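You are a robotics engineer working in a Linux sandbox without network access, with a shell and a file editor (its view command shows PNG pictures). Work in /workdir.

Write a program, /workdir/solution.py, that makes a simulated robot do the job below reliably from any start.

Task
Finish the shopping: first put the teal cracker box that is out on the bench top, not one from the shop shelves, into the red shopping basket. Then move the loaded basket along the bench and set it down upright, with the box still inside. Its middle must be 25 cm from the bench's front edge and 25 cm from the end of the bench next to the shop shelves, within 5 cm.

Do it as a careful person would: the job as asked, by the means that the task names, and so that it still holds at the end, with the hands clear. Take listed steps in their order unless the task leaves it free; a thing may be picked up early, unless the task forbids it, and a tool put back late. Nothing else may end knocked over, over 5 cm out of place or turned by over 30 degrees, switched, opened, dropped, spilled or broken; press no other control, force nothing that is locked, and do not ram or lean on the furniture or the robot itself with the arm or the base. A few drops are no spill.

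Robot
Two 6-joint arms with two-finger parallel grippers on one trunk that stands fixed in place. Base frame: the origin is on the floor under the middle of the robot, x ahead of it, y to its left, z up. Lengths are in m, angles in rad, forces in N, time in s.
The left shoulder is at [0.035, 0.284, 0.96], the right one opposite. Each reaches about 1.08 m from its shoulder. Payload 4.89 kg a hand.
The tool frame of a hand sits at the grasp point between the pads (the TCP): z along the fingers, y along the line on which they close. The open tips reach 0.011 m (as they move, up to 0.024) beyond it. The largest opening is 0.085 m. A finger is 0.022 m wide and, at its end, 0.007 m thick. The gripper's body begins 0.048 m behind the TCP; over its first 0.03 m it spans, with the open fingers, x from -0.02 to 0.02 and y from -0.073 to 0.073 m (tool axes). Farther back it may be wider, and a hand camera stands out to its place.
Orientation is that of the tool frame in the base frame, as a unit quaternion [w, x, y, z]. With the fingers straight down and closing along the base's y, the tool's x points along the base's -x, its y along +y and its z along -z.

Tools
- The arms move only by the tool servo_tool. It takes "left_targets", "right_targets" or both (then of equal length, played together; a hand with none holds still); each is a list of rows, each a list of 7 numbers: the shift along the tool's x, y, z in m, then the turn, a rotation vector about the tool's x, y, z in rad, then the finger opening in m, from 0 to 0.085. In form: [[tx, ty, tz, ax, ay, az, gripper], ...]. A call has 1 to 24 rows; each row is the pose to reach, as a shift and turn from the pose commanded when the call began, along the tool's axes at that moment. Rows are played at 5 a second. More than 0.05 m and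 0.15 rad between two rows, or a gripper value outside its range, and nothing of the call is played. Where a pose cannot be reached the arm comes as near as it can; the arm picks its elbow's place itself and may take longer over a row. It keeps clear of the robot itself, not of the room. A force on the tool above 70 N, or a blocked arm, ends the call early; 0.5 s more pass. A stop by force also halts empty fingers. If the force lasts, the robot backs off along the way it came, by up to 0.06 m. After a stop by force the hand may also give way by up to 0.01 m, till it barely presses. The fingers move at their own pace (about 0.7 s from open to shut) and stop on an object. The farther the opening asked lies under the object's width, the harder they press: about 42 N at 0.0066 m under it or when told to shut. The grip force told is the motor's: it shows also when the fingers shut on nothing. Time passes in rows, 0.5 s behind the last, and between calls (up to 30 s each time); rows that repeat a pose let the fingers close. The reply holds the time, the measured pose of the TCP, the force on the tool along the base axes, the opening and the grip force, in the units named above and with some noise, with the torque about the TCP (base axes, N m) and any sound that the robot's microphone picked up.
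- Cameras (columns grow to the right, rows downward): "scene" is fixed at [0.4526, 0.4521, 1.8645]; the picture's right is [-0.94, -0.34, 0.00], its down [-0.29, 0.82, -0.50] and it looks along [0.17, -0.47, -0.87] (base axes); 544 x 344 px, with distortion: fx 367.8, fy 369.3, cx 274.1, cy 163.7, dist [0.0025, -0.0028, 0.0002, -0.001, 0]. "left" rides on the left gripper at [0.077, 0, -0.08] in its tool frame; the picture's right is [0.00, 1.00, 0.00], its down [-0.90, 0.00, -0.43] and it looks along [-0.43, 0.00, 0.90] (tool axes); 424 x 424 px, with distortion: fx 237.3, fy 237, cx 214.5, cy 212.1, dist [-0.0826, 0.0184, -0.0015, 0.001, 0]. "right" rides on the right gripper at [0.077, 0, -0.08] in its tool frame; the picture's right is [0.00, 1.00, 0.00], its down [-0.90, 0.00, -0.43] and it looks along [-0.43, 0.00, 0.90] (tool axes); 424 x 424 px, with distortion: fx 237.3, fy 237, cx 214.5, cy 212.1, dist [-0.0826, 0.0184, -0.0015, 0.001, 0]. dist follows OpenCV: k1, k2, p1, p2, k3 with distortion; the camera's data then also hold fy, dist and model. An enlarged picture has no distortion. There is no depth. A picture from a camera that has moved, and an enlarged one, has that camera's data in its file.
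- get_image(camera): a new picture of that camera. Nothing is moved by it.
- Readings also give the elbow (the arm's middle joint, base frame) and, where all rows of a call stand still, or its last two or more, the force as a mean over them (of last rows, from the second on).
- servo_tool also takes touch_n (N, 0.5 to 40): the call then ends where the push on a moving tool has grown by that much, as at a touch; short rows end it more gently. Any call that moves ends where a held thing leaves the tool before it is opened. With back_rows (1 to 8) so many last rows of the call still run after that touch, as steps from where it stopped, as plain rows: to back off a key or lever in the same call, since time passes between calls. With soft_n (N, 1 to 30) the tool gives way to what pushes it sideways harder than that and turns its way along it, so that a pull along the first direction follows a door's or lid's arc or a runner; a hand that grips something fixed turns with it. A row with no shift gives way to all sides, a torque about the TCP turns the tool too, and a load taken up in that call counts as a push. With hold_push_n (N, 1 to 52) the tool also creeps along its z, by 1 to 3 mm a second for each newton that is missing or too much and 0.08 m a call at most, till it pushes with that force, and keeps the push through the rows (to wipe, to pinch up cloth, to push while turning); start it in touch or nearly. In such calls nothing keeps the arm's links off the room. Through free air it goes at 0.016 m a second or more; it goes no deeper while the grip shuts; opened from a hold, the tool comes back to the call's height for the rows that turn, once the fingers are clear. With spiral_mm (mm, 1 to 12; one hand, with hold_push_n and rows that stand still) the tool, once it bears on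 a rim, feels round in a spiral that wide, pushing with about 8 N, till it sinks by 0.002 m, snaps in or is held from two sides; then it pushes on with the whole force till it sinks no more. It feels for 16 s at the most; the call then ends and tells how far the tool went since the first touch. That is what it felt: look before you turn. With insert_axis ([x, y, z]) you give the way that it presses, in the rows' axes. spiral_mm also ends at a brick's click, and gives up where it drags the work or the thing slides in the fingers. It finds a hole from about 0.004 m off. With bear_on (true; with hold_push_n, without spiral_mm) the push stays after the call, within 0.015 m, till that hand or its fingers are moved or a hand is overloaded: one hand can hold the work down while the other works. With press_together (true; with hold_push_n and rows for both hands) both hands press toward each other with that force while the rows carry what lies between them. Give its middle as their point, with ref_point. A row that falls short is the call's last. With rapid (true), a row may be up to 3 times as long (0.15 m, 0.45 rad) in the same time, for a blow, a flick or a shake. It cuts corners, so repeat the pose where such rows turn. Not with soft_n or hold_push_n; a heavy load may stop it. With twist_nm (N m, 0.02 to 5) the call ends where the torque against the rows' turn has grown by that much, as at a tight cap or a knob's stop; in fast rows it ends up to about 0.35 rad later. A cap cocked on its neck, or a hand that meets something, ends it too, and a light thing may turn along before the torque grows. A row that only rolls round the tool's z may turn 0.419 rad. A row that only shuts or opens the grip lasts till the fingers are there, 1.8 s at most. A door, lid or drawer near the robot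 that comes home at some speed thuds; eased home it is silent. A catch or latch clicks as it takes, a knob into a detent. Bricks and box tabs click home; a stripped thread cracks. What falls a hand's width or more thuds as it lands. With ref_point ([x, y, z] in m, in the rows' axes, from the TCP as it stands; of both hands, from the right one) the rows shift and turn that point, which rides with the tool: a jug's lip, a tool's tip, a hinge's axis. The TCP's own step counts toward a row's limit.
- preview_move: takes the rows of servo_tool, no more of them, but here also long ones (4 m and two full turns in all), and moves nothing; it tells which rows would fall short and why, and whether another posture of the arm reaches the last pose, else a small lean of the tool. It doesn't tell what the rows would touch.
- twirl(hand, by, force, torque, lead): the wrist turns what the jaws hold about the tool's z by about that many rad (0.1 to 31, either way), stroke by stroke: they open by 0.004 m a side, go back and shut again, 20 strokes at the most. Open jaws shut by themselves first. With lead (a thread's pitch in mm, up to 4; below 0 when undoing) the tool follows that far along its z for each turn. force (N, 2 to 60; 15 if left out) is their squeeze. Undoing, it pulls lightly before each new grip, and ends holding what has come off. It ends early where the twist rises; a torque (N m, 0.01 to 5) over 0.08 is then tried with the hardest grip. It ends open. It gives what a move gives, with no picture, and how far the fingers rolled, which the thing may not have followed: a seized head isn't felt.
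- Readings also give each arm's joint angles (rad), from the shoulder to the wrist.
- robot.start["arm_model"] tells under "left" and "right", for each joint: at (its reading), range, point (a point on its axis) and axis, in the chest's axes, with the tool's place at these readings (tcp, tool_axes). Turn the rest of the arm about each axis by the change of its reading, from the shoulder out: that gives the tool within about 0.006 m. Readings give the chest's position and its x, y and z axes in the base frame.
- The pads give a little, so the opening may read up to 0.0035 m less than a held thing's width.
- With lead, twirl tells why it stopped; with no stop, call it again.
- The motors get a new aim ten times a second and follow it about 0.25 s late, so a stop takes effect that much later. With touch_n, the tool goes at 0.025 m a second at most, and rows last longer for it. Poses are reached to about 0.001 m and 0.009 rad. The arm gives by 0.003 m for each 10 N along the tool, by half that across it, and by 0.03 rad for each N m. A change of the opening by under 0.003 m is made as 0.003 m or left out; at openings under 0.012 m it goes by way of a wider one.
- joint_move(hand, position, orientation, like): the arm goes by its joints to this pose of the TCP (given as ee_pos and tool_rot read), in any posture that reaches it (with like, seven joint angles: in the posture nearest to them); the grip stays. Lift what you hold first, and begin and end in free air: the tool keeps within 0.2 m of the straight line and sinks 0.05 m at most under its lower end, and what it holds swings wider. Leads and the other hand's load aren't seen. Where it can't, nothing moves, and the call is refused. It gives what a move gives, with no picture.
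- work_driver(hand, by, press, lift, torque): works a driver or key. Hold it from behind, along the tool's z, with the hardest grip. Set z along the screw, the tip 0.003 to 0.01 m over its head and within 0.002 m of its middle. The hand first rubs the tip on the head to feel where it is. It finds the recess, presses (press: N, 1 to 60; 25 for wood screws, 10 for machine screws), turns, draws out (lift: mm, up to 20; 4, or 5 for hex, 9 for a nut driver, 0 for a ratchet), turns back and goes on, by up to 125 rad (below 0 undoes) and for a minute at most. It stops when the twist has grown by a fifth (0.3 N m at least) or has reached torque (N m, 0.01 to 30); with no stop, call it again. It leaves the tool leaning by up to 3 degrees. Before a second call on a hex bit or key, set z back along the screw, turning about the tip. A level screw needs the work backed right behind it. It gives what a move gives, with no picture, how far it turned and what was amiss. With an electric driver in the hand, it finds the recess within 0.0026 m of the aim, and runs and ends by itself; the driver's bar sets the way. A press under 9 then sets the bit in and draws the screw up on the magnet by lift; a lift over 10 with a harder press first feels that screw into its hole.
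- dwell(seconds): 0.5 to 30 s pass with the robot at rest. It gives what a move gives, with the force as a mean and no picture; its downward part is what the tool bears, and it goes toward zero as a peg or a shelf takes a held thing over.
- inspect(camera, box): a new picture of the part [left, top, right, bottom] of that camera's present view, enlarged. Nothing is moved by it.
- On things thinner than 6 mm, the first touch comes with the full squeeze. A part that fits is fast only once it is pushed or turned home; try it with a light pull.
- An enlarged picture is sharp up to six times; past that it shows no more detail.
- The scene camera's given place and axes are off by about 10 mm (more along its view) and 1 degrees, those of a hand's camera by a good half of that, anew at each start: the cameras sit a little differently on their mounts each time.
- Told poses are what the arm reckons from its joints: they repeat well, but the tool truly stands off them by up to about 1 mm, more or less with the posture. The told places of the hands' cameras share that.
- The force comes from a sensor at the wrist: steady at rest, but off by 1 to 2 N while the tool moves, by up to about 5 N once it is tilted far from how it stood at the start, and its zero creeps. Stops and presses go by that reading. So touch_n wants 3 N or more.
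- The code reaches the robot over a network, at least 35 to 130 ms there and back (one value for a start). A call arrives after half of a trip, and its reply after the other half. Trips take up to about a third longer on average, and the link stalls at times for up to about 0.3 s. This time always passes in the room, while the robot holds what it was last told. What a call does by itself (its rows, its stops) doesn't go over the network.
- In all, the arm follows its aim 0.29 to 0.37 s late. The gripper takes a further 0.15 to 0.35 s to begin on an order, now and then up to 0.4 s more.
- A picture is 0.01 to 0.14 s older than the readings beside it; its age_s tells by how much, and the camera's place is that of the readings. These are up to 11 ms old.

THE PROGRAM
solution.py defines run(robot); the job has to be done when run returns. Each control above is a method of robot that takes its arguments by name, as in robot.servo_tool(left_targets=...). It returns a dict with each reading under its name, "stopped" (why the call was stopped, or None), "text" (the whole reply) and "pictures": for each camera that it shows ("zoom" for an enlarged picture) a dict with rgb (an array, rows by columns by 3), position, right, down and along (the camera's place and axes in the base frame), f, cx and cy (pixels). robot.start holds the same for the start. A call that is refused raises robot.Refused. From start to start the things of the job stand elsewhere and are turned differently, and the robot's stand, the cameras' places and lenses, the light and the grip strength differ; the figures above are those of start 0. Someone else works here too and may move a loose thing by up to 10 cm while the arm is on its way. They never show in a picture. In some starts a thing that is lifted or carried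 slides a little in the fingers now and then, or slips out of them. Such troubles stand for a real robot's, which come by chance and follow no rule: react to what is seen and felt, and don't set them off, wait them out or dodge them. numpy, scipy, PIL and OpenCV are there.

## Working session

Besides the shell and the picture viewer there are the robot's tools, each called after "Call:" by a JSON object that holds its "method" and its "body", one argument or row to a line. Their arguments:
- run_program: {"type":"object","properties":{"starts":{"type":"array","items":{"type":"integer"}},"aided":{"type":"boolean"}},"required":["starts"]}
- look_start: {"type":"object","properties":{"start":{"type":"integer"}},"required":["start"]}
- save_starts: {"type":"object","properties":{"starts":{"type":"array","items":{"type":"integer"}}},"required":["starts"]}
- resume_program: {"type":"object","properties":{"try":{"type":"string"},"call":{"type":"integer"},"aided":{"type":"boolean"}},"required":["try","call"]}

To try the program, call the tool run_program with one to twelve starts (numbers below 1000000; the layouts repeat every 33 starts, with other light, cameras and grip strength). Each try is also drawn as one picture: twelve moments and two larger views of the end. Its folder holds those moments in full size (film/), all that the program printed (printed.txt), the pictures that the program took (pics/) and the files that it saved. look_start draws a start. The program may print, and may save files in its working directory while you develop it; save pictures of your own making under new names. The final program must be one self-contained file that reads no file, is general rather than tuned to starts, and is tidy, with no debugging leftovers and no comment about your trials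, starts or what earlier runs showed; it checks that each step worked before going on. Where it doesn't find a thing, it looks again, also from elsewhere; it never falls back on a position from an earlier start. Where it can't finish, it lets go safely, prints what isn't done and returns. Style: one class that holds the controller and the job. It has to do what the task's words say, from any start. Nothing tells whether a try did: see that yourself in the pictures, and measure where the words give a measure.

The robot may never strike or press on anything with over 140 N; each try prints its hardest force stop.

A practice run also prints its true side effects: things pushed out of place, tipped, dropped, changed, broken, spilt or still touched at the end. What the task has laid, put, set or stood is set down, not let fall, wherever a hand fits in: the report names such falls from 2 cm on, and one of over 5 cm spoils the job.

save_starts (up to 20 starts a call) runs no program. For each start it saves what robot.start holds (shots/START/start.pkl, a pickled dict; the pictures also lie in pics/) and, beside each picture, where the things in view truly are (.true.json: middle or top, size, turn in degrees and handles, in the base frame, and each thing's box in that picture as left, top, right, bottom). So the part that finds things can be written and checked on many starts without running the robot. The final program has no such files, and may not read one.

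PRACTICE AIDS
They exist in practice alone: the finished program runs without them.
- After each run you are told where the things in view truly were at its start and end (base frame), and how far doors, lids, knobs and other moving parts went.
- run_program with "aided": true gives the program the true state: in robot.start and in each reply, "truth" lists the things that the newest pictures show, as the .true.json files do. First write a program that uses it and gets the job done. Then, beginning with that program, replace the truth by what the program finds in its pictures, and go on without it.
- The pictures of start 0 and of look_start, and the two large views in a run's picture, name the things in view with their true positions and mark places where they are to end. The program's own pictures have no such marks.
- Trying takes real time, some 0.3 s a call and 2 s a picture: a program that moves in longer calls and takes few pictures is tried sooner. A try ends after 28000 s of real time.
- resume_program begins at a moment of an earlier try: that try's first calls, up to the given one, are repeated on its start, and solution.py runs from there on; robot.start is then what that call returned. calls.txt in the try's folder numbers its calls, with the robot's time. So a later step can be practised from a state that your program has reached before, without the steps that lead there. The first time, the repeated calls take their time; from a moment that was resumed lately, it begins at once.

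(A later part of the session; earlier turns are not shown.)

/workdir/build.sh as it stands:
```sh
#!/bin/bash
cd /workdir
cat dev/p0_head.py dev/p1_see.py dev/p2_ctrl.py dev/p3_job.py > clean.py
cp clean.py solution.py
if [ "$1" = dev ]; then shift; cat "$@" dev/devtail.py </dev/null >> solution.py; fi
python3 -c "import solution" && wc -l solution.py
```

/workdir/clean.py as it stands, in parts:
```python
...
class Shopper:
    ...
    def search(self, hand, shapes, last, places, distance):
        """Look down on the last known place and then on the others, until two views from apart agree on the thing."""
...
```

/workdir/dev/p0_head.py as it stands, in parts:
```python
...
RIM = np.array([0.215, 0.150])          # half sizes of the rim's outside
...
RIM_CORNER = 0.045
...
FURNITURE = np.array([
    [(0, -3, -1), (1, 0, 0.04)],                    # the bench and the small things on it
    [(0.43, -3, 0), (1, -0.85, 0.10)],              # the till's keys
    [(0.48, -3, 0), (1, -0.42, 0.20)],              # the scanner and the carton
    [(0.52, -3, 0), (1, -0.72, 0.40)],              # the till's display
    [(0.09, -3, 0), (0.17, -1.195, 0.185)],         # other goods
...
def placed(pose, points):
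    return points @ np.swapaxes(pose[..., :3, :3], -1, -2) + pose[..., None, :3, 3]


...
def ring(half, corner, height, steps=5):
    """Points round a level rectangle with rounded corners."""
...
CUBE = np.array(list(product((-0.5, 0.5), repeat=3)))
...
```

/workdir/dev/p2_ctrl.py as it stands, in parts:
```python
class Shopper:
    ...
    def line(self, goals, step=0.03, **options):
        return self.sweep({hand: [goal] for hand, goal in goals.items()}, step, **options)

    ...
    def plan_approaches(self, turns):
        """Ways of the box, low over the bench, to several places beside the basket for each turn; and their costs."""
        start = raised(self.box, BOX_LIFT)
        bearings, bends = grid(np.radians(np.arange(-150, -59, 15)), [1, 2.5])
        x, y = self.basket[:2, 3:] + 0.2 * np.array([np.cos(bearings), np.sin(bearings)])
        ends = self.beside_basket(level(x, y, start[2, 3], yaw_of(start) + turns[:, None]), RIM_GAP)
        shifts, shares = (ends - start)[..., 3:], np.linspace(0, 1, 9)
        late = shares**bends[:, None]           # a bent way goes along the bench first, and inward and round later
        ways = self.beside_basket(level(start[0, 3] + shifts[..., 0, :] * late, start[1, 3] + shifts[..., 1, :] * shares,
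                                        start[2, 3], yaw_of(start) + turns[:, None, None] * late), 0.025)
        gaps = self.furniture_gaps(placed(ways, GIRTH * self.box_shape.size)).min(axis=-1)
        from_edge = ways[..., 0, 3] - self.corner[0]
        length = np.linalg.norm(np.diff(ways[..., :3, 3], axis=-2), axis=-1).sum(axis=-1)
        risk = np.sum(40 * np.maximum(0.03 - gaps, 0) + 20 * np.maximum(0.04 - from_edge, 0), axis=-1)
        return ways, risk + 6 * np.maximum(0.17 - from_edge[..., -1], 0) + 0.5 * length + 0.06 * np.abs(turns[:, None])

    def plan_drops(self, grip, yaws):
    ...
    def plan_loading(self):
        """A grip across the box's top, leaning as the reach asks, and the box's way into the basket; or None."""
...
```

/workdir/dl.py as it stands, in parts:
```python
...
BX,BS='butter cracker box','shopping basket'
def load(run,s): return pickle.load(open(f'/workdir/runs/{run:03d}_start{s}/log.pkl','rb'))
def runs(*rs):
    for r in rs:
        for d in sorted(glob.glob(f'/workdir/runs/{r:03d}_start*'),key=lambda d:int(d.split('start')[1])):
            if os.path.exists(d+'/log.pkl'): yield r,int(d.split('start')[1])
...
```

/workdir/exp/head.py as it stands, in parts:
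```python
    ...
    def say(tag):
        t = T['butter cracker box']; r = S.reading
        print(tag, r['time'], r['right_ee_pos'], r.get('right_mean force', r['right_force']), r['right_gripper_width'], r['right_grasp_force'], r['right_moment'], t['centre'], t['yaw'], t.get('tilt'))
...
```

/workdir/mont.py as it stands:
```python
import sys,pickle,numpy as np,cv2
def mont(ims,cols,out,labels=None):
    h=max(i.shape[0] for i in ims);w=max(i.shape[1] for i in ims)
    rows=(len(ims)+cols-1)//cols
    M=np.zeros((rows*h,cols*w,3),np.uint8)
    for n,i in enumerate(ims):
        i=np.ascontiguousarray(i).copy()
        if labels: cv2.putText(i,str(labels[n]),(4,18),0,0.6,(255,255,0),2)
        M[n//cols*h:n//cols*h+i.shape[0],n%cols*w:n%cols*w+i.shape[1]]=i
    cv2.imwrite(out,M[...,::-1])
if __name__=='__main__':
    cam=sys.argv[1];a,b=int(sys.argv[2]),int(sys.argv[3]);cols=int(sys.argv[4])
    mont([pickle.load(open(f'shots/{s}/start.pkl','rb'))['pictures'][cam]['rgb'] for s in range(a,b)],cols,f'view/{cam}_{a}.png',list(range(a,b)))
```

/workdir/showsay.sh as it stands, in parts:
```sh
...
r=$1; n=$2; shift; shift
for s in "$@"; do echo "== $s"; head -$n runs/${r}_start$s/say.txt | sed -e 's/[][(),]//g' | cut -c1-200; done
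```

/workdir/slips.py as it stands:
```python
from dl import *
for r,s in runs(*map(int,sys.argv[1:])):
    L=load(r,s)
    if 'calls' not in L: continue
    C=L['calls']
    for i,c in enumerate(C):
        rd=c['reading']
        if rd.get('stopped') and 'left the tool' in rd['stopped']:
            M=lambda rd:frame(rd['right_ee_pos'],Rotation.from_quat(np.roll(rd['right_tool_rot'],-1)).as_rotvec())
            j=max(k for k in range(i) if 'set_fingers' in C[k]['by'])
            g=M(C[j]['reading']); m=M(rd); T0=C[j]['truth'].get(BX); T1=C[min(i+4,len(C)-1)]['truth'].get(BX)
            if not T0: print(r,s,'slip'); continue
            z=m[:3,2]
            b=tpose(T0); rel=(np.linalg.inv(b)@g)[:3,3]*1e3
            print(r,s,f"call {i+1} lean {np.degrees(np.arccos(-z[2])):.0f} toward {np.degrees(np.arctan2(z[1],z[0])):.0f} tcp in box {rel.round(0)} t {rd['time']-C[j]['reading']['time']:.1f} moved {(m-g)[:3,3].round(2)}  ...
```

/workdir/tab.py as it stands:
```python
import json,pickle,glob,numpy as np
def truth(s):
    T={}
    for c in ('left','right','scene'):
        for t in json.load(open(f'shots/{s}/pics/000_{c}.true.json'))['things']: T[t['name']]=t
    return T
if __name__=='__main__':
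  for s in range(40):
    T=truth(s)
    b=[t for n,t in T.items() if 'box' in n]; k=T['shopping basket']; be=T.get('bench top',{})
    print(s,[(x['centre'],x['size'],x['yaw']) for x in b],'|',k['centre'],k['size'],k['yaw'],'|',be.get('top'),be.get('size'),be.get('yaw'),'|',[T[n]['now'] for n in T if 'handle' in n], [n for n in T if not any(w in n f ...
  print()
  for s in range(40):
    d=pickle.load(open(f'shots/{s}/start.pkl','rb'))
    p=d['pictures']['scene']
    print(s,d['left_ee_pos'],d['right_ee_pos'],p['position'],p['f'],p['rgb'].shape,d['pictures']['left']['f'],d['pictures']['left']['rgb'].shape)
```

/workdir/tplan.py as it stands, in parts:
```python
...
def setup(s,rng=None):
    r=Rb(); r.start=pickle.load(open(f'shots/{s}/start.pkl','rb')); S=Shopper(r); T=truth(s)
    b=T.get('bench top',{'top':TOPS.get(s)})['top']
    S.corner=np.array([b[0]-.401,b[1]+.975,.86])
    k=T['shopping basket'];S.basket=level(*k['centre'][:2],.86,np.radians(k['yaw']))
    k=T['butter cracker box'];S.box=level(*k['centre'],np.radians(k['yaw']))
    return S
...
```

```bash
cd /workdir; python3 - <<'E'
p=open('dev/p2_ctrl.py').read()
p=p.replace('''        risk = np.sum(40 * np.maximum(0.03 - gaps, 0) + 20 * np.maximum(0.04 - from_edge, 0), axis=-1)
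        return ways, risk + 6 * np.maximum(0.17 - from_edge[..., -1], 0) + 0.5 * length + 0.06 * np.abs(turns[:, None])
''','''        risk = 100 * np.maximum(0.025 - gaps.min(axis=-1), 0) + 6 * np.maximum(0.17 - from_edge, 0)[..., 4::4].sum(axis=-1)
        return ways, risk + 0.5 * length + 0.06 * np.abs(turns[:, None])
''')
open('dev/p2_ctrl.py','w').write(p)
E
./build.sh dev; python3 tplan.py | cut -c1-150 | awk '{print $1,$3,$5,$7,$9,$11,$13,$15,$(NF-4),$(NF-2)}' | paste - - - ; python3 - <<'E'
from dl import *
import re
d=[]
for f in glob.glob('runs/01[239]_*/say.txt'):
    last=None;flag=False
    for l in open(f):
        m=re.search(r'bas \(\[([-\d.]+), ([-\d.]+), 0.86\], (-?\d+)\)',l)
        if not m: continue
        p=np.array(m.groups(),float)
        if flag: d.append((max(np.hypot(*(p-last)[:2]),abs(np.radians((p[2]-last[2]+90)%180-90))*.215),f))
        last=p;flag='look_again' in l
print(len(d),[(round(float(a),3),f[5:18]) for a,f in sorted(d)[-8:]])
E
```

```text
1047 solution.py
0 45 30 0.11 -105 0.21 64 0.28 0.063 0.052	1 25 -90 0.22 -75 0.23 63 0.32 0.059 0.052	2 25 -30 0.09 -75 0.23 53 0.28 0.047 0.052
3 25 -15 0.17 -90 0.23 64 0.27 0.066 0.052	4 35 15 0.03 -105 0.20 65 0.24 0.056 0.052	5 45 45 0.22 -105 0.26 47 0.23 0.053 0.052
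6 15 -60 0.13 -75 0.23 31 0.26 0.060 0.052	7 35 30 0.18 -105 0.20 67 0.23 0.061 0.052	8 35 -30 0.15 -105 0.21 60 0.23 0.048 0.052
9 45 60 0.17 -90 0.21 70 0.25 0.059 0.052	10 35 -45 0.18 -75 0.24 54 0.33 0.069 0.052	11 15 45 0.09 -105 0.17 158 0.22 0.062 0.037
12 15 -15 0.19 -75 0.24 45 0.32 0.060 0.029	13 35 -90 0.34 -90 0.20 69 0.29 0.059 0.052	14 35 15 0.33 -90 0.27 59 0.26 0.064 0.052
15 35 -60 0.11 -105 0.18 66 0.26 0.069 0.052	16 15 15 0.22 -105 0.23 177 0.16 0.064 0.040	17 15 -15 0.14 -90 0.17 34 0.24 0.060 0.052
18 35 -15 0.27 -90 0.18 66 0.23 0.052 0.052	19 25 30 0.05 -105 0.19 43 0.25 0.081 0.052	20 25 -30 0.31 -90 0.24 61 0.22 0.055 0.029
21 15 120 0.32 -75 0.25 37 0.32 0.067 -0.001	22 45 -30 0.10 -90 0.23 66 0.26 0.068 0.052	23 15 15 0.03 -105 0.20 18 0.16 0.036 0.052
24 15 -30 0.08 -90 0.18 19 0.24 0.061 0.052	25 35 -45 0.42 -105 0.21 53 0.23 0.063 0.013	26 15 15 0.17 -90 0.20 1 0.21 0.061 0.052
27 15 30 0.18 -90 0.23 25 0.20 0.060 0.052	28 35 -30 0.06 -105 0.20 50 0.23 0.053 0.052	29 15 -0 0.02 -75 0.21 30 0.32 0.076 0.052
30 15 60 0.12 -75 0.22 29 0.32 0.088 0.050	31 15 -15 0.15 -90 0.17 17 0.23 0.058 0.052	32 25 -90 0.09 -90 0.19 68 0.28 0.063 0.052
102 [(0.007, '013_start56/s'), (0.007, '013_start29/s'), (0.007, '019_start1051'), (0.008, '019_start1044'), (0.008, '013_start37/s'), (0.008, '019_start1042'), (0.01, '019_start1047'), (0.01, '013_start31/s')]
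```

```bash
cd /workdir; cat > tview.py <<'E'
from tplan import *
def top(S,P):
    im=np.full((420,330,3),255,np.uint8)
    px=lambda p:np.int32(np.stack([(p[...,0]-S.corner[0]+.04)*500,(-(p[...,1]-S.corner[1])-.5)*500],-1))
    cv2.line(im,(20,0),(20,420),(0,0,0))
    for lo,hi in FURNITURE[1:5]: cv2.rectangle(im,tuple(px(lo+S.corner).tolist()),tuple(px(hi+S.corner).tolist()),(150,150,150))
    cv2.polylines(im,[px(placed(S.basket,ring(RIM,RIM_CORNER,0)))],True,(0,0,255))
    sq=CUBE[[0,2,6,4]]*S.box_shape.size
    for Q,c in [(S.box,(0,0,0))]+[(q,(0,160,0)) for q in P.approach]+[(P.crossing[-1],(255,0,0)),(P.down,(255,0,255))]: cv2.polylines(im,[px(placed(Q,sq))],True,c,1,cv2.LINE_AA)
    return im
if __name__=='__main__':
    ims=[]
    for s in map(int,sys.argv[1:]):
        S=setup(s); ims.append(top(S,S.plan_loading()))
    cv2.imwrite('view/m.png',np.hstack(ims))
E
python3 tview.py 21 25 12 32
```

```text
(no output)
```

View /workdir/view/m.png

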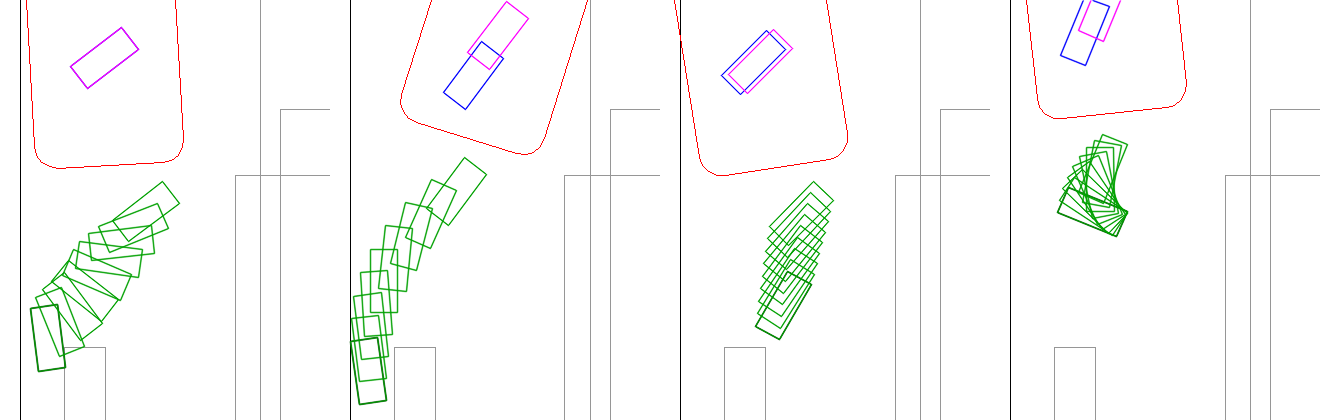

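```bash
cd /workdir; sed -i 's/^GIRTH = .*/GIRTH = np.array(list(product(np.linspace(-0.5, 0.5, 7), (-0.5, 0, 0.5), [-0.3])))       # a level cut through a box/' dev/p0_head.py; ./build.sh dev; python3 tview.py 21 25 20 1
```

```text
1047 solution.py
```

View /workdir/view/m.png

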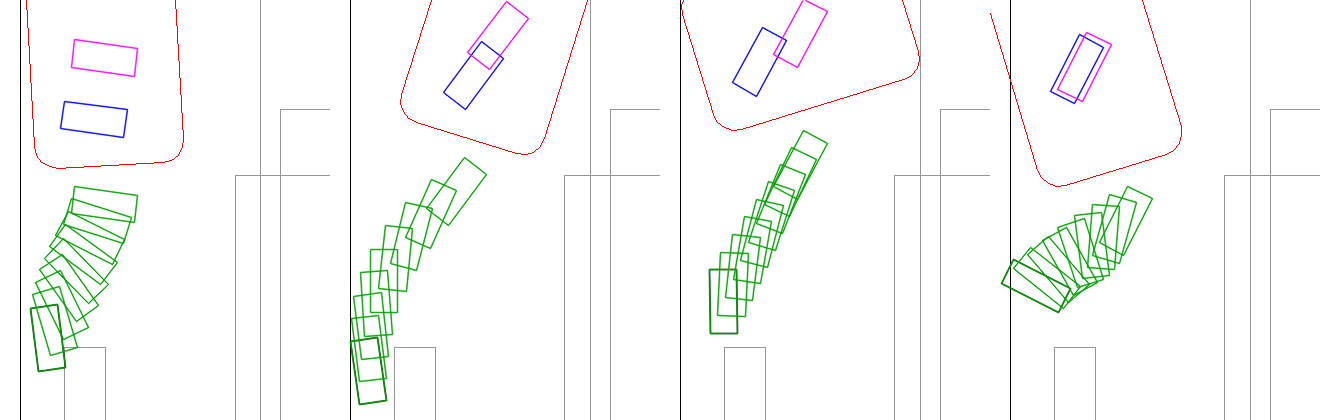

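Call:
{"method": "run_program", "body": {
  "starts": [1039,1042,1043,1048,1051,37,1044,1056],
  "aided": true
}}

```text
start 1039: the program ran to its end; ended at 236 s after 119 calls; force stops 0; side effects: none; picture: runs/023_start1039/film.png
truly, at the start (base frame, m): butter cracker box middle [0.656, -0.529, 0.966], turned 162.0 degrees; shopping basket middle [0.748, -0.087, 0.975], turned -177.0 degrees; bench top top [0.861, -0.375, 0.86], turned -90.0 degrees; shopping basket right handle middle [0.586, -0.097, 1.095], turned to 90.0 degrees (shut 90.0, open -12.0)
truly, at the end (base frame, m): butter cracker box middle [0.713, 0.348, 0.97], turned -137.0 degrees; shopping basket middle [0.717, 0.346, 0.975], turned -148.0 degrees; bench top top [0.861, -0.375, 0.86], turned -90.0 degrees; shopping basket right handle middle [0.581, 0.258, 1.094], turned to 90.0 degrees (shut 90.0, open -12.0); flap middle [0.591, -0.655, 1.04], turned to -0.0 degrees (shut 0.0, open 170.0)
truly, parts that move: shopping basket right handle turns from 90 (shut) to -12 (open) degrees: 90 at the start, 90 to 90 on the way, 90 at the end; flap turns from 0 (shut) to 170 (open) degrees: -0 at the start, -0 to -0 on the way, -0 at the end; shopping basket left handle turns from 90 (shut) to -12 (open) degrees: 90 at the start, 90 to 90 on the way, 90 at the end; ink pad lid turns from 0 (shut) to 180 (open) degrees: -0 at the start, -0 to -0 on the way, -0 at the end; clear key slides from 0 (shut) to 3 (open) mm: -0 at the start, -0 to -0 on the way, -0 at the end; no sale key slides from 0 (shut) to 3 (open) mm: -0 at the start, -0 to -0 on the way, -0 at the end; void key slides from 0 (shut) to 3 (open) mm: -0 at the start, -0 to -0 on the way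, -0 at the end; total key slides from 0 (shut) to 3 (open) mm: -0 at the start, -0 to -0 on the way, -0 at the end
Setback: the load slipped out of the fingers.
Done: the box is in the basket, which stands 0.8 cm from its mark.

start 1042: the program ran to its end; ended at 175 s after 87 calls; force stops 0; side effects: none; picture: runs/023_start1042/film.png
truly, at the start (base frame, m): butter cracker box middle [0.663, -0.406, 0.966], turned -167.0 degrees; shopping basket middle [0.775, -0.112, 0.975], turned -165.0 degrees; bench top top [0.911, -0.375, 0.86], turned -90.0 degrees; shopping basket right handle middle [0.619, -0.154, 1.094], turned to 90.0 degrees (shut 90.0, open -12.0)
truly, at the end (base frame, m): butter cracker box middle [0.762, 0.348, 0.97], turned -123.0 degrees; shopping basket middle [0.76, 0.342, 0.975], turned -152.0 degrees; bench top top [0.911, -0.375, 0.86], turned -90.0 degrees; shopping basket right handle middle [0.618, 0.264, 1.094], turned to 90.0 degrees (shut 90.0, open -12.0); flap middle [0.641, -0.655, 1.04], turned to -0.0 degrees (shut 0.0, open 170.0)
truly, parts that move: shopping basket right handle turns from 90 (shut) to -12 (open) degrees: 90 at the start, 90 to 90 on the way, 90 at the end; flap turns from 0 (shut) to 170 (open) degrees: -0 at the start, -0 to -0 on the way, -0 at the end; shopping basket left handle turns from 90 (shut) to -12 (open) degrees: 90 at the start, 90 to 90 on the way, 90 at the end; ink pad lid turns from 0 (shut) to 180 (open) degrees: -0 at the start, -0 to -0 on the way, -0 at the end; void key slides from 0 (shut) to 3 (open) mm: -0 at the start, -0 to -0 on the way, -0 at the end; clear key slides from 0 (shut) to 3 (open) mm: -0 at the start, -0 to -0 on the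 way, -0 at the end; no sale key slides from 0 (shut) to 3 (open) mm: -0 at the start, -0 to -0 on the way, -0 at the end; cash drawer slides from 0 (shut) to 270 (open) mm: 0 at the start, 0 to 0 on the way, 0 at the end
Done: the box is in the basket, which stands 0.5 cm from its mark.

start 1043: the program ran to its end; ended at 191 s after 93 calls; force stops 0; side effects: butter was dropped, not set down; butter cracker box was let fall 17 cm into its place; picture: runs/023_start1043/film.png
truly, at the start (base frame, m): butter cracker box middle [0.547, -0.453, 0.966], turned -89.0 degrees; shopping basket middle [0.701, 0.084, 0.975], turned -163.0 degrees; bench top top [0.861, -0.325, 0.86], turned -90.0 degrees; shopping basket right handle middle [0.547, 0.035, 1.094], turned to 90.0 degrees (shut 90.0, open -12.0)
truly, at the end (base frame, m): butter cracker box middle [0.62, 0.377, 0.97], turned -123.0 degrees; shopping basket middle [0.714, 0.403, 0.975], turned -164.0 degrees; bench top top [0.861, -0.325, 0.86], turned -90.0 degrees; shopping basket right handle middle [0.558, 0.358, 1.094], turned to 90.0 degrees (shut 90.0, open -12.0); flap middle [0.591, -0.605, 1.04], turned to -0.0 degrees (shut 0.0, open 170.0); cocoa cookie box middle [0.591, -0.605, 0.95], turned -90.0 degrees
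truly, parts that move: shopping basket right handle turns from 90 (shut) to -12 (open) degrees: 90 at the start, 90 to 90 on the way, 90 at the end; flap turns from 0 (shut) to 170 (open) degrees: -0 at the start, -0 to -0 on the way, -0 at the end; shopping basket left handle turns from 90 (shut) to -12 (open) degrees: 90 at the start, 90 to 90 on the way, 90 at the end; ink pad lid turns from 0 (shut) to 180 (open) degrees: -0 at the start, -0 to -0 on the way, -0 at the end; cash drawer slides from 0 (shut) to 270 (open) mm: 0 at the start, 0 to 0 on the way, 0 at the end; cash key slides from 0 (shut) to 3 (open) mm: -0 at the start, -0 to -0 on the way, -0 at the end; total key slides from 0 (shut) to 3 (open) mm: -0 at the start, -0 to -0 on the way, -0 at the end; void key slides from 0 (shut) to 3 (open) mm: -0 at the start, -0 to -0 on the way, -0 at the end
Setback: the load slipped out of the fingers.
Done: the box is in the basket, which stands 0.3 cm from its mark.

start 1048: the program ran to its end; ended at 135 s after 67 calls; force stops 0; side effects: none; picture: runs/023_start1048/film.png
truly, at the start (base frame, m): butter cracker box middle [0.497, -0.592, 0.966], turned -82.0 degrees; shopping basket middle [0.756, 0.079, 0.975], turned -107.0 degrees; bench top top [0.861, -0.325, 0.86], turned -90.0 degrees; shopping basket right handle middle [0.71, -0.076, 1.094], turned to 90.0 degrees (shut 90.0, open -12.0)
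truly, at the end (base frame, m): butter cracker box middle [0.724, 0.406, 0.97], turned -128.0 degrees; shopping basket middle [0.721, 0.397, 0.975], turned -108.0 degrees; bench top top [0.861, -0.325, 0.86], turned -90.0 degrees; flap middle [0.591, -0.605, 1.04], turned to -0.0 degrees (shut 0.0, open 170.0); shopping basket right handle middle [0.672, 0.243, 1.094], turned to 90.0 degrees (shut 90.0, open -12.0); shopping basket left handle middle [0.772, 0.551, 1.094], turned to 90.0 degrees (shut 90.0, open -12.0); cocoa cookie box middle [0.591, -0.605, 0.95], turned -90.0 degrees
truly, parts that move: shopping basket right handle turns from 90 (shut) to -12 (open) degrees: 90 at the start, 90 to 90 on the way, 90 at the end; shopping basket left handle turns from 90 (shut) to -12 (open) degrees: 90 at the start, 90 to 90 on the way, 90 at the end; flap turns from 0 (shut) to 170 (open) degrees: -0 at the start, -0 to -0 on the way, -0 at the end; ink pad lid turns from 0 (shut) to 180 (open) degrees: -0 at the start, -0 to -0 on the way, -0 at the end; bench scale tare button slides from 0 (shut) to 2 (open) mm: -0 at the start, -0 to -0 on the way, -0 at the end; void key slides from 0 (shut) to 3 (open) mm: -0 at the start, -0 to -0 on the way, -0 at the end; clear key slides from 0 (shut) to 3 (open) mm: -0 at the start, -0 to -0 on the way, -0 at the end; no sale key slides from 0 (shut) to 3 (open) mm: -0 at the start, -0 to -0 on the way, -0 at the end
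Done: the box is in the basket, which stands 0.2 cm from its mark.

start 1051: the program ran to its end; ended at 161 s after 74 calls; force stops 0; side effects: none; picture: runs/023_start1051/film.png
truly, at the start (base frame, m): butter cracker box middle [0.664, -0.289, 0.966], turned 80.0 degrees; shopping basket middle [0.794, 0.064, 0.975], turned 78.0 degrees
truly, at the end (base frame, m): butter cracker box middle [0.767, 0.407, 0.97], turned 51.0 degrees; shopping basket middle [0.76, 0.392, 0.975], turned 77.0 degrees; bench top top [0.911, -0.325, 0.86], turned -90.0 degrees; flap middle [0.641, -0.605, 1.04], turned to -0.0 degrees (shut 0.0, open 170.0); shopping basket left handle middle [0.724, 0.235, 1.094], turned to 90.0 degrees (shut 90.0, open -12.0)
truly, parts that move: shopping basket right handle turns from 90 (shut) to -12 (open) degrees: 90 at the start, 90 to 90 on the way, 90 at the end; shopping basket left handle turns from 90 (shut) to -12 (open) degrees: 90 at the start, 90 to 90 on the way, 90 at the end; flap turns from 0 (shut) to 170 (open) degrees: -0 at the start, -0 to -0 on the way, -0 at the end; ink pad lid turns from 0 (shut) to 180 (open) degrees: -0 at the start, -0 to -0 on the way, -0 at the end; clear key slides from 0 (shut) to 3 (open) mm: -0 at the start, -0 to -0 on the way, -0 at the end; no sale key slides from 0 (shut) to 3 (open) mm: -0 at the start, -0 to -0 on the way, -0 at the end; void key slides from 0 (shut) to 3 (open) mm: -0 at the start, -0 to -0 on the way, -0 at the end; total key slides from 0 (shut) to 3 (open) mm: -0 at the start, -0 to -0 on the way, -0 at the end
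Done: the box is in the basket, which stands 0.7 cm from its mark.

start 37: the program ran to its end; ended at 261 s after 114 calls; force stops 0; side effects: none; picture: runs/023_start37/film.png
truly, at the start (base frame, m): butter cracker box middle [0.633, -0.274, 0.966], turned 50.0 degrees; shopping basket middle [0.746, 0.061, 0.975], turned -87.0 degrees; bench top top [0.861, -0.275, 0.86], turned -90.0 degrees; shopping basket left handle middle [0.739, 0.222, 1.095], turned to 90.0 degrees (shut 90.0, open -12.0); shopping basket right handle middle [0.755, -0.101, 1.095], turned to 90.0 degrees (shut 90.0, open -12.0)
truly, at the end (base frame, m): butter cracker box middle [0.772, -0.336, 0.898], turned 45.0 degrees; shopping basket middle [0.746, 0.061, 0.975], turned -87.0 degrees; bench top top [0.861, -0.275, 0.86], turned -90.0 degrees; flap middle [0.591, -0.555, 1.04], turned to -0.0 degrees (shut 0.0, open 170.0); cocoa cookie box middle [0.591, -0.555, 0.95], turned -90.0 degrees; shopping basket left handle middle [0.739, 0.222, 1.095], turned to 90.0 degrees (shut 90.0, open -12.0)
truly, parts that move: shopping basket left handle turns from 90 (shut) to -12 (open) degrees: 90 at the start, 90 to 90 on the way, 90 at the end; shopping basket right handle turns from 90 (shut) to -12 (open) degrees: 90 at the start, 90 to 90 on the way, 90 at the end; flap turns from 0 (shut) to 170 (open) degrees: -0 at the start, -0 to -0 on the way, -0 at the end; void key slides from 0 (shut) to 3 (open) mm: -0 at the start, -0 to -0 on the way, -0 at the end; ink pad lid turns from 0 (shut) to 180 (open) degrees: -0 at the start, -0 to -0 on the way, -0 at the end; clear key slides from 0 (shut) to 3 (open) mm: -0 at the start, -0 to -0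 on the way, -0 at the end; no sale key slides from 0 (shut) to 3 (open) mm: -0 at the start, -0 to -0 on the way, -0 at the end; total key slides from 0 (shut) to 3 (open) mm: -0 at the start, -0 to -0 on the way, -0 at the end
Setback: the load slipped out of the fingers.
Setback: the load slipped out of the fingers.
Setback: the box lies flat and is too wide for the fingers.
Setback: the box lies flat and is too wide for the fingers.
Setback: the box lies flat and is too wide for the fingers.
Setback: the box lies flat and is too wide for the fingers.
Not done: the box is not in the basket, and the basket is not at its place.

start 1044: the program ran to its end; ended at 207 s after 103 calls; force stops 0; side effects: none; picture: runs/023_start1044/film.png
truly, at the start (base frame, m): butter cracker box middle [0.466, -0.576, 0.966], turned 97.0 degrees; shopping basket middle [0.579, -0.016, 0.975], turned -87.0 degrees; bench top top [0.811, -0.375, 0.86], turned -90.0 degrees; shopping basket left handle middle [0.57, 0.145, 1.094], turned to 90.0 degrees (shut 90.0, open -12.0); shopping basket right handle middle [0.59, -0.178, 1.094], turned to 90.0 degrees (shut 90.0, open -12.0)
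truly, at the end (base frame, m): butter cracker box middle [0.657, 0.343, 0.97], turned 66.0 degrees; shopping basket middle [0.653, 0.342, 0.975], turned -86.0 degrees; bench top top [0.811, -0.375, 0.86], turned -90.0 degrees; shopping basket left handle middle [0.644, 0.503, 1.094], turned to 90.0 degrees (shut 90.0, open -12.0); flap middle [0.542, -0.654, 1.04], turned to -0.0 degrees (shut 0.0, open 170.0); shopping basket right handle middle [0.664, 0.18, 1.094], turned to 90.0 degrees (shut 90.0, open -12.0)
truly, parts that move: shopping basket left handle turns from 90 (shut) to -12 (open) degrees: 90 at the start, 90 to 90 on the way, 90 at the end; shopping basket right handle turns from 90 (shut) to -12 (open) degrees: 90 at the start, 90 to 90 on the way, 90 at the end; flap turns from 0 (shut) to 170 (open) degrees: -0 at the start, -0 to -0 on the way, -0 at the end; ink pad lid turns from 0 (shut) to 180 (open) degrees: -0 at the start, -0 to -0 on the way, -0 at the end; void key slides from 0 (shut) to 3 (open) mm: -0 at the start, -0 to -0 on the way, -0 at the end; clear key slides from 0 (shut) to 3 (open) mm: -0 at the start, -0 to -0 on the way, -0 at the end; no sale key slides from 0 (shut) to 3 (open) mm: -0 at the start, -0 to -0 on the way, -0 at the end; total key slides from 0 (shut) to 3 (open) mm: -0 at the start, -0 to -0 on the way, -0 at the end
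Setback: the load slipped out of the fingers.
Done: the box is in the basket, which stands 1.0 cm from its mark.

start 1056: the program ran to its end; ended at 164 s after 76 calls; force stops 0; side effects: none; picture: runs/023_start1056/film.png
truly, at the start (base frame, m): butter cracker box middle [0.654, -0.327, 0.966], turned 34.0 degrees; shopping basket middle [0.752, 0.11, 0.975], turned 92.0 degrees; bench top top [0.861, -0.375, 0.86], turned -90.0 degrees
truly, at the end (base frame, m): butter cracker box middle [0.713, 0.345, 0.97], turned 64.0 degrees; shopping basket middle [0.716, 0.348, 0.975], turned 92.0 degrees; bench top top [0.861, -0.375, 0.86], turned -90.0 degrees; shopping basket right handle middle [0.711, 0.509, 1.094], turned to 90.0 degrees (shut 90.0, open -12.0); flap middle [0.591, -0.655, 1.04], turned to -0.0 degrees (shut 0.0, open 170.0); shopping basket left handle middle [0.72, 0.186, 1.094], turned to 90.0 degrees (shut 90.0, open -12.0)
truly, parts that move: shopping basket right handle turns from 90 (shut) to -12 (open) degrees: 90 at the start, 90 to 90 on the way, 90 at the end; shopping basket left handle turns from 90 (shut) to -12 (open) degrees: 90 at the start, 90 to 90 on the way, 90 at the end; flap turns from 0 (shut) to 170 (open) degrees: -0 at the start, -0 to -0 on the way, -0 at the end; void key slides from 0 (shut) to 3 (open) mm: -0 at the start, -0 to -0 on the way, -0 at the end; clear key slides from 0 (shut) to 3 (open) mm: -0 at the start, -0 to -0 on the way, -0 at the end; cash drawer slides from 0 (shut) to 270 (open) mm: 0 at the start, 0 to 0 on the way, 0 at the end; no sale key slides from 0 (shut) to 3 (open) mm: -0 at the start, -0 to -0 on the way, -0 at the end; total key slides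 from 0 (shut) to 3 (open) mm: -0 at the start, -0 to -0 on the way, -0 at the end
Done: the box is in the basket, which stands 0.2 cm from its mark.
```

```bash
cd /workdir; python3 slips.py 23; for s in 1043 37; do echo == $s; grep -v sight runs/023_start$s/say.txt | sed -e 's/[][(),]//g' | grep "bring\|stop\|grip_box\|find_th" | cut -c1-170 | head -14; done; python3 - <<'E'
from dl import *
# slides: change of the box's height relative to the hand between grip and later calls
for r,s in runs(19,23):
    L=load(r,s); C=L['calls']; out=[]; ref=None
    for i,c in enumerate(C):
        rd=c['reading']
        if c['name']!='servo_tool' or BX not in c['truth']: continue
        held=rd['right_grasp_force']>8 and 0.044<rd['right_gripper_width']<0.06
        d=rd['right_ee_pos'][2]-c['truth'][BX]['centre'][2]
        if held and 'set_fingers' in c['by']: ref=(d,rd['time']); out.append(f"| g{rd['right_grasp_force']:.0f}")
        elif held and ref: out.append(f"{rd['time']-ref[1]:.0f}s:{(d-ref[0])*1e3:.0f}")
        elif rd.get('stopped') and 'left the' in rd['stopped']: out.append(f"OUT {rd['time']-ref[1]-.5:.1f}s")
    print(r,s,*out)
E
```

```text
23 37 call 64 lean 35 toward 50 tcp in box [ 0.  0. 96.] t 5.2 moved [0.   0.   0.26] end-hand [ 0.11 -0.08] z 0.898 tilt 86 g 21.7
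23 1039 call 32 lean 15 toward 13 tcp in box [-2.  0. 84.] t 6.2 moved [0.03 0.22 0.19] end-hand [-0.01 -0.  ] z 0.966 tilt 0 g 16.1
23 1043 call 32 lean 25 toward 61 tcp in box [ 1.  0. 90.] t 11.4 moved [0.12 0.52 0.13] end-hand [-0.07  0.  ] z 0.972 tilt 25 g 17.0
23 1044 call 28 lean 15 toward 51 tcp in box [-0. -0. 85.] t 5.2 moved [0.2  0.24 0.05] end-hand [0.01 0.02] z 0.966 tilt 0 g 21.9
== 1043
  32.2 find_things   box 0.548 -0.456 0.966 91 0.212 0.547 -0.453 0.966 -89.0 0 bas 0.699 0.084 0.86 17 0.701 0.084 0.975 -163.0 0
  51.6 grip_box      r:Fz3.0 w0.0512 g17.0 box 0.547 -0.454 0.966 92 0.212 0.547 -0.453 0.966 -88.0 0 bas 0.698 0.085 0.86 17 0.701 0.084 0.975 -163.0 0
  56.6 bring         r:Fz-4.2 w0.0508 g17.9 box 0.547 -0.454 0.966 92 0.212 0.699 -0.179 0.99 -118.0 0 bas 0.698 0.085 0.86 17 0.701 0.084 0.975 -163.0 0
  60.9 bring         r:Fz-4.4 w0.0508 g18.2 box 0.547 -0.454 0.966 92 0.212 0.617 0.029 1.207 -118.0 1 bas 0.698 0.084 0.86 17 0.701 0.084 0.975 -163.0 0
   stop stopped in row 6 right hand: the held thing left the tool; the commanded pose is now the thud
  63.0 bring         r:Fz-0.4 w0.0449 g0.1 box 0.547 -0.454 0.966 92 0.212 0.612 0.059 0.973 -117.0 17 bas 0.698 0.084 0.86 17 0.701 0.084 0.975 -163.0 0
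  76.5 find_things   box 0.561 0.087 0.966 63 0.212 0.6 0.066 0.972 -117.0 25 bas 0.699 0.085 0.86 17 0.701 0.084 0.975 -163.0 0
  94.6 bring         l:Fz-7.9 w0.0163 g26.1 r:Fz-3.5 w0.0163 g32.1 box 0.561 0.087 0.966 63 0.212 0.6 0.071 1.004 -117.0 24 bas 0.699 0.085 0.86 17 0.701 0.088 1.007 -163
  99.1 bring         l:Fz-7.5 w0.0173 g26.9 r:Fz0.0 w0.0163 g31.9 box 0.561 0.087 0.966 63 0.212 0.607 0.4 0.987 -118.0 20 bas 0.699 0.085 0.86 17 0.708 0.416 0.989 -164.
   stop stopped in row 3 left hand: the force on the tool changed by as much as was asked; the c None
 129.2 find_things   box 0.583 0.45 0.966 57 0.212 0.621 0.429 0.97 -123.0 29 bas 0.713 0.453 0.86 15 0.714 0.455 0.975 -164.0 0
 151.1 bring         l:Fz-5.9 w0.0161 g26.4 r:Fz-6.1 w0.0184 g30.6 box 0.583 0.45 0.966 57 0.212 0.621 0.43 1.0 -123.0 29 bas 0.713 0.453 0.86 15 0.715 0.456 1.004 -164.0
 152.6 bring         l:Fz-5.4 w0.0161 g26.7 r:Fz-6.0 w0.0184 g30.6 box 0.583 0.45 0.966 57 0.212 0.62 0.376 1.001 -123.0 29 bas 0.713 0.453 0.86 15 0.713 0.402 1.006 -165
   stop stopped in row 10 left hand: the force on the tool changed by as much as was asked; the  None
== 37
  34.5 find_things   box 0.633 -0.276 0.966 50 0.212 0.633 -0.274 0.966 50.0 0 bas 0.741 0.061 0.86 92 0.746 0.061 0.975 -87.0 0
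  61.5 grip_box      r:Fz3.6 w0.0503 g22.0 box 0.634 -0.273 0.966 50 0.212 0.633 -0.274 0.966 50.0 0 bas 0.745 0.068 0.86 92 0.746 0.061 0.975 -87.0 0
  63.9 bring         r:Fz-4.0 w0.0533 g2.9 box 0.634 -0.273 0.966 50 0.212 0.656 -0.262 1.007 65.0 4 bas 0.745 0.068 0.86 92 0.746 0.061 0.975 -87.0 0
   stop stopped in row 11 right hand: the force on the tool changed by as much as was asked; the None
  97.3 find_things   box 0.661 -0.257 0.966 65 0.212 0.66 -0.256 0.966 65.0 0 bas 0.748 0.066 0.86 92 0.746 0.061 0.975 -87.0 0
 124.7 grip_box      r:Fz4.3 w0.0503 g21.7 box 0.66 -0.256 0.966 65 0.212 0.66 -0.256 0.966 65.0 0 bas 0.745 0.067 0.86 93 0.746 0.061 0.975 -87.0 0
 127.1 bring         r:Fz-4.4 w0.0503 g21.8 box 0.66 -0.256 0.966 65 0.212 0.662 -0.257 1.016 50.0 0 bas 0.745 0.067 0.86 93 0.746 0.061 0.975 -87.0 0
   stop stopped in row 8 right hand: the held thing left the tool; the commanded pose is now the thud
 129.9 bring         r:Fz-0.3 w0.0433 g0.1 box 0.66 -0.256 0.966 65 0.212 0.772 -0.336 0.898 45.0 86 bas 0.745 0.067 0.86 92 0.746 0.061 0.975 -87.0 0
 157.1 find_things   box 0.774 -0.334 0.888 135 0.055 0.772 -0.336 0.898 45.0 86 bas 0.748 0.066 0.86 93 0.746 0.061 0.975 -87.0 0
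 189.3 find_things   box 0.776 -0.334 0.888 136 0.055 0.772 -0.336 0.898 45.0 86 bas 0.745 0.067 0.86 93 0.746 0.061 0.975 -87.0 0
 227.3 find_things   box 0.774 -0.332 0.888 136 0.055 0.772 -0.336 0.898 45.0 86 bas 0.743 0.061 0.86 92 0.746 0.061 0.975 -87.0 0
 254.2 find_things   box 0.777 -0.336 0.888 136 0.055 0.772 -0.336 0.898 45.0 86 bas 0.749 0.065 0.86 93 0.746 0.061 0.975 -87.0 0
19 1039 | g10 | g16 OUT 2.4s | g11 | g18 4s:0 OUT 7.1s
19 1042 | g10 | g18 OUT 3.3s
19 1043 | g10 | g18 4s:6 OUT 6.3s | g9 | g18 4s:1 10s:1 22s:6
19 1044 | g11 | g15 | g22 4s:7 10s:16 12s:16 23s:15
19 1045 | g12 | g19 5s:0 10s:0 22s:-0 25s:1 27s:0
19 1047 | g13 | g20 4s:-0 8s:-1 20s:-1 23s:-0 25s:-0
19 1048 | g13 | g24 4s:0 OUT 7.1s | g14 | g24 4s:-0 10s:7 22s:7 25s:7 27s:7
19 1050 | g16 | g28 4s:0 9s:0 21s:0 24s:-0 26s:-0
19 1051 | g13 | g19 OUT 2.9s
19 1053 | g13 | g25 4s:0 9s:5 21s:6 24s:5 26s:5
19 1054 | g11 | g17 4s:20 9s:20 21s:20 23s:20 25s:19
19 1057 | g12 | g20 4s:-1 9s:-0 21s:-1 25s:-0 27s:-0
23 37 | g10 | g15 | g22 6s:9 8s:9 | g10 | g15 | g22 2s:-0 OUT 4.7s
23 1039 | g11 | g16 4s:-0 OUT 5.7s | g10 | g16 2s:0 6s:0 9s:-1 14s:-0 17s:0 19s:0
23 1042 | g10 | g18 3s:-1 8s:-1 11s:-0 15s:0 18s:0 20s:-0
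23 1043 | g10 | g17 5s:25 9s:33 OUT 10.9s
23 1044 | g11 | g15 | g22 OUT 4.7s | g11 | g15 | g23 3s:3 7s:3 10s:3 15s:2 17s:2 20s:2
23 1048 | g15 | g22 6s:0 10s:9 13s:14 17s:14 19s:14
23 1051 | g12 | g20 4s:14 8s:19 11s:19 15s:19 17s:19
23 1056 | g9 | g16 | g21 4s:-0 8s:-0 11s:1 16s:0 19s:0 21s:0
```

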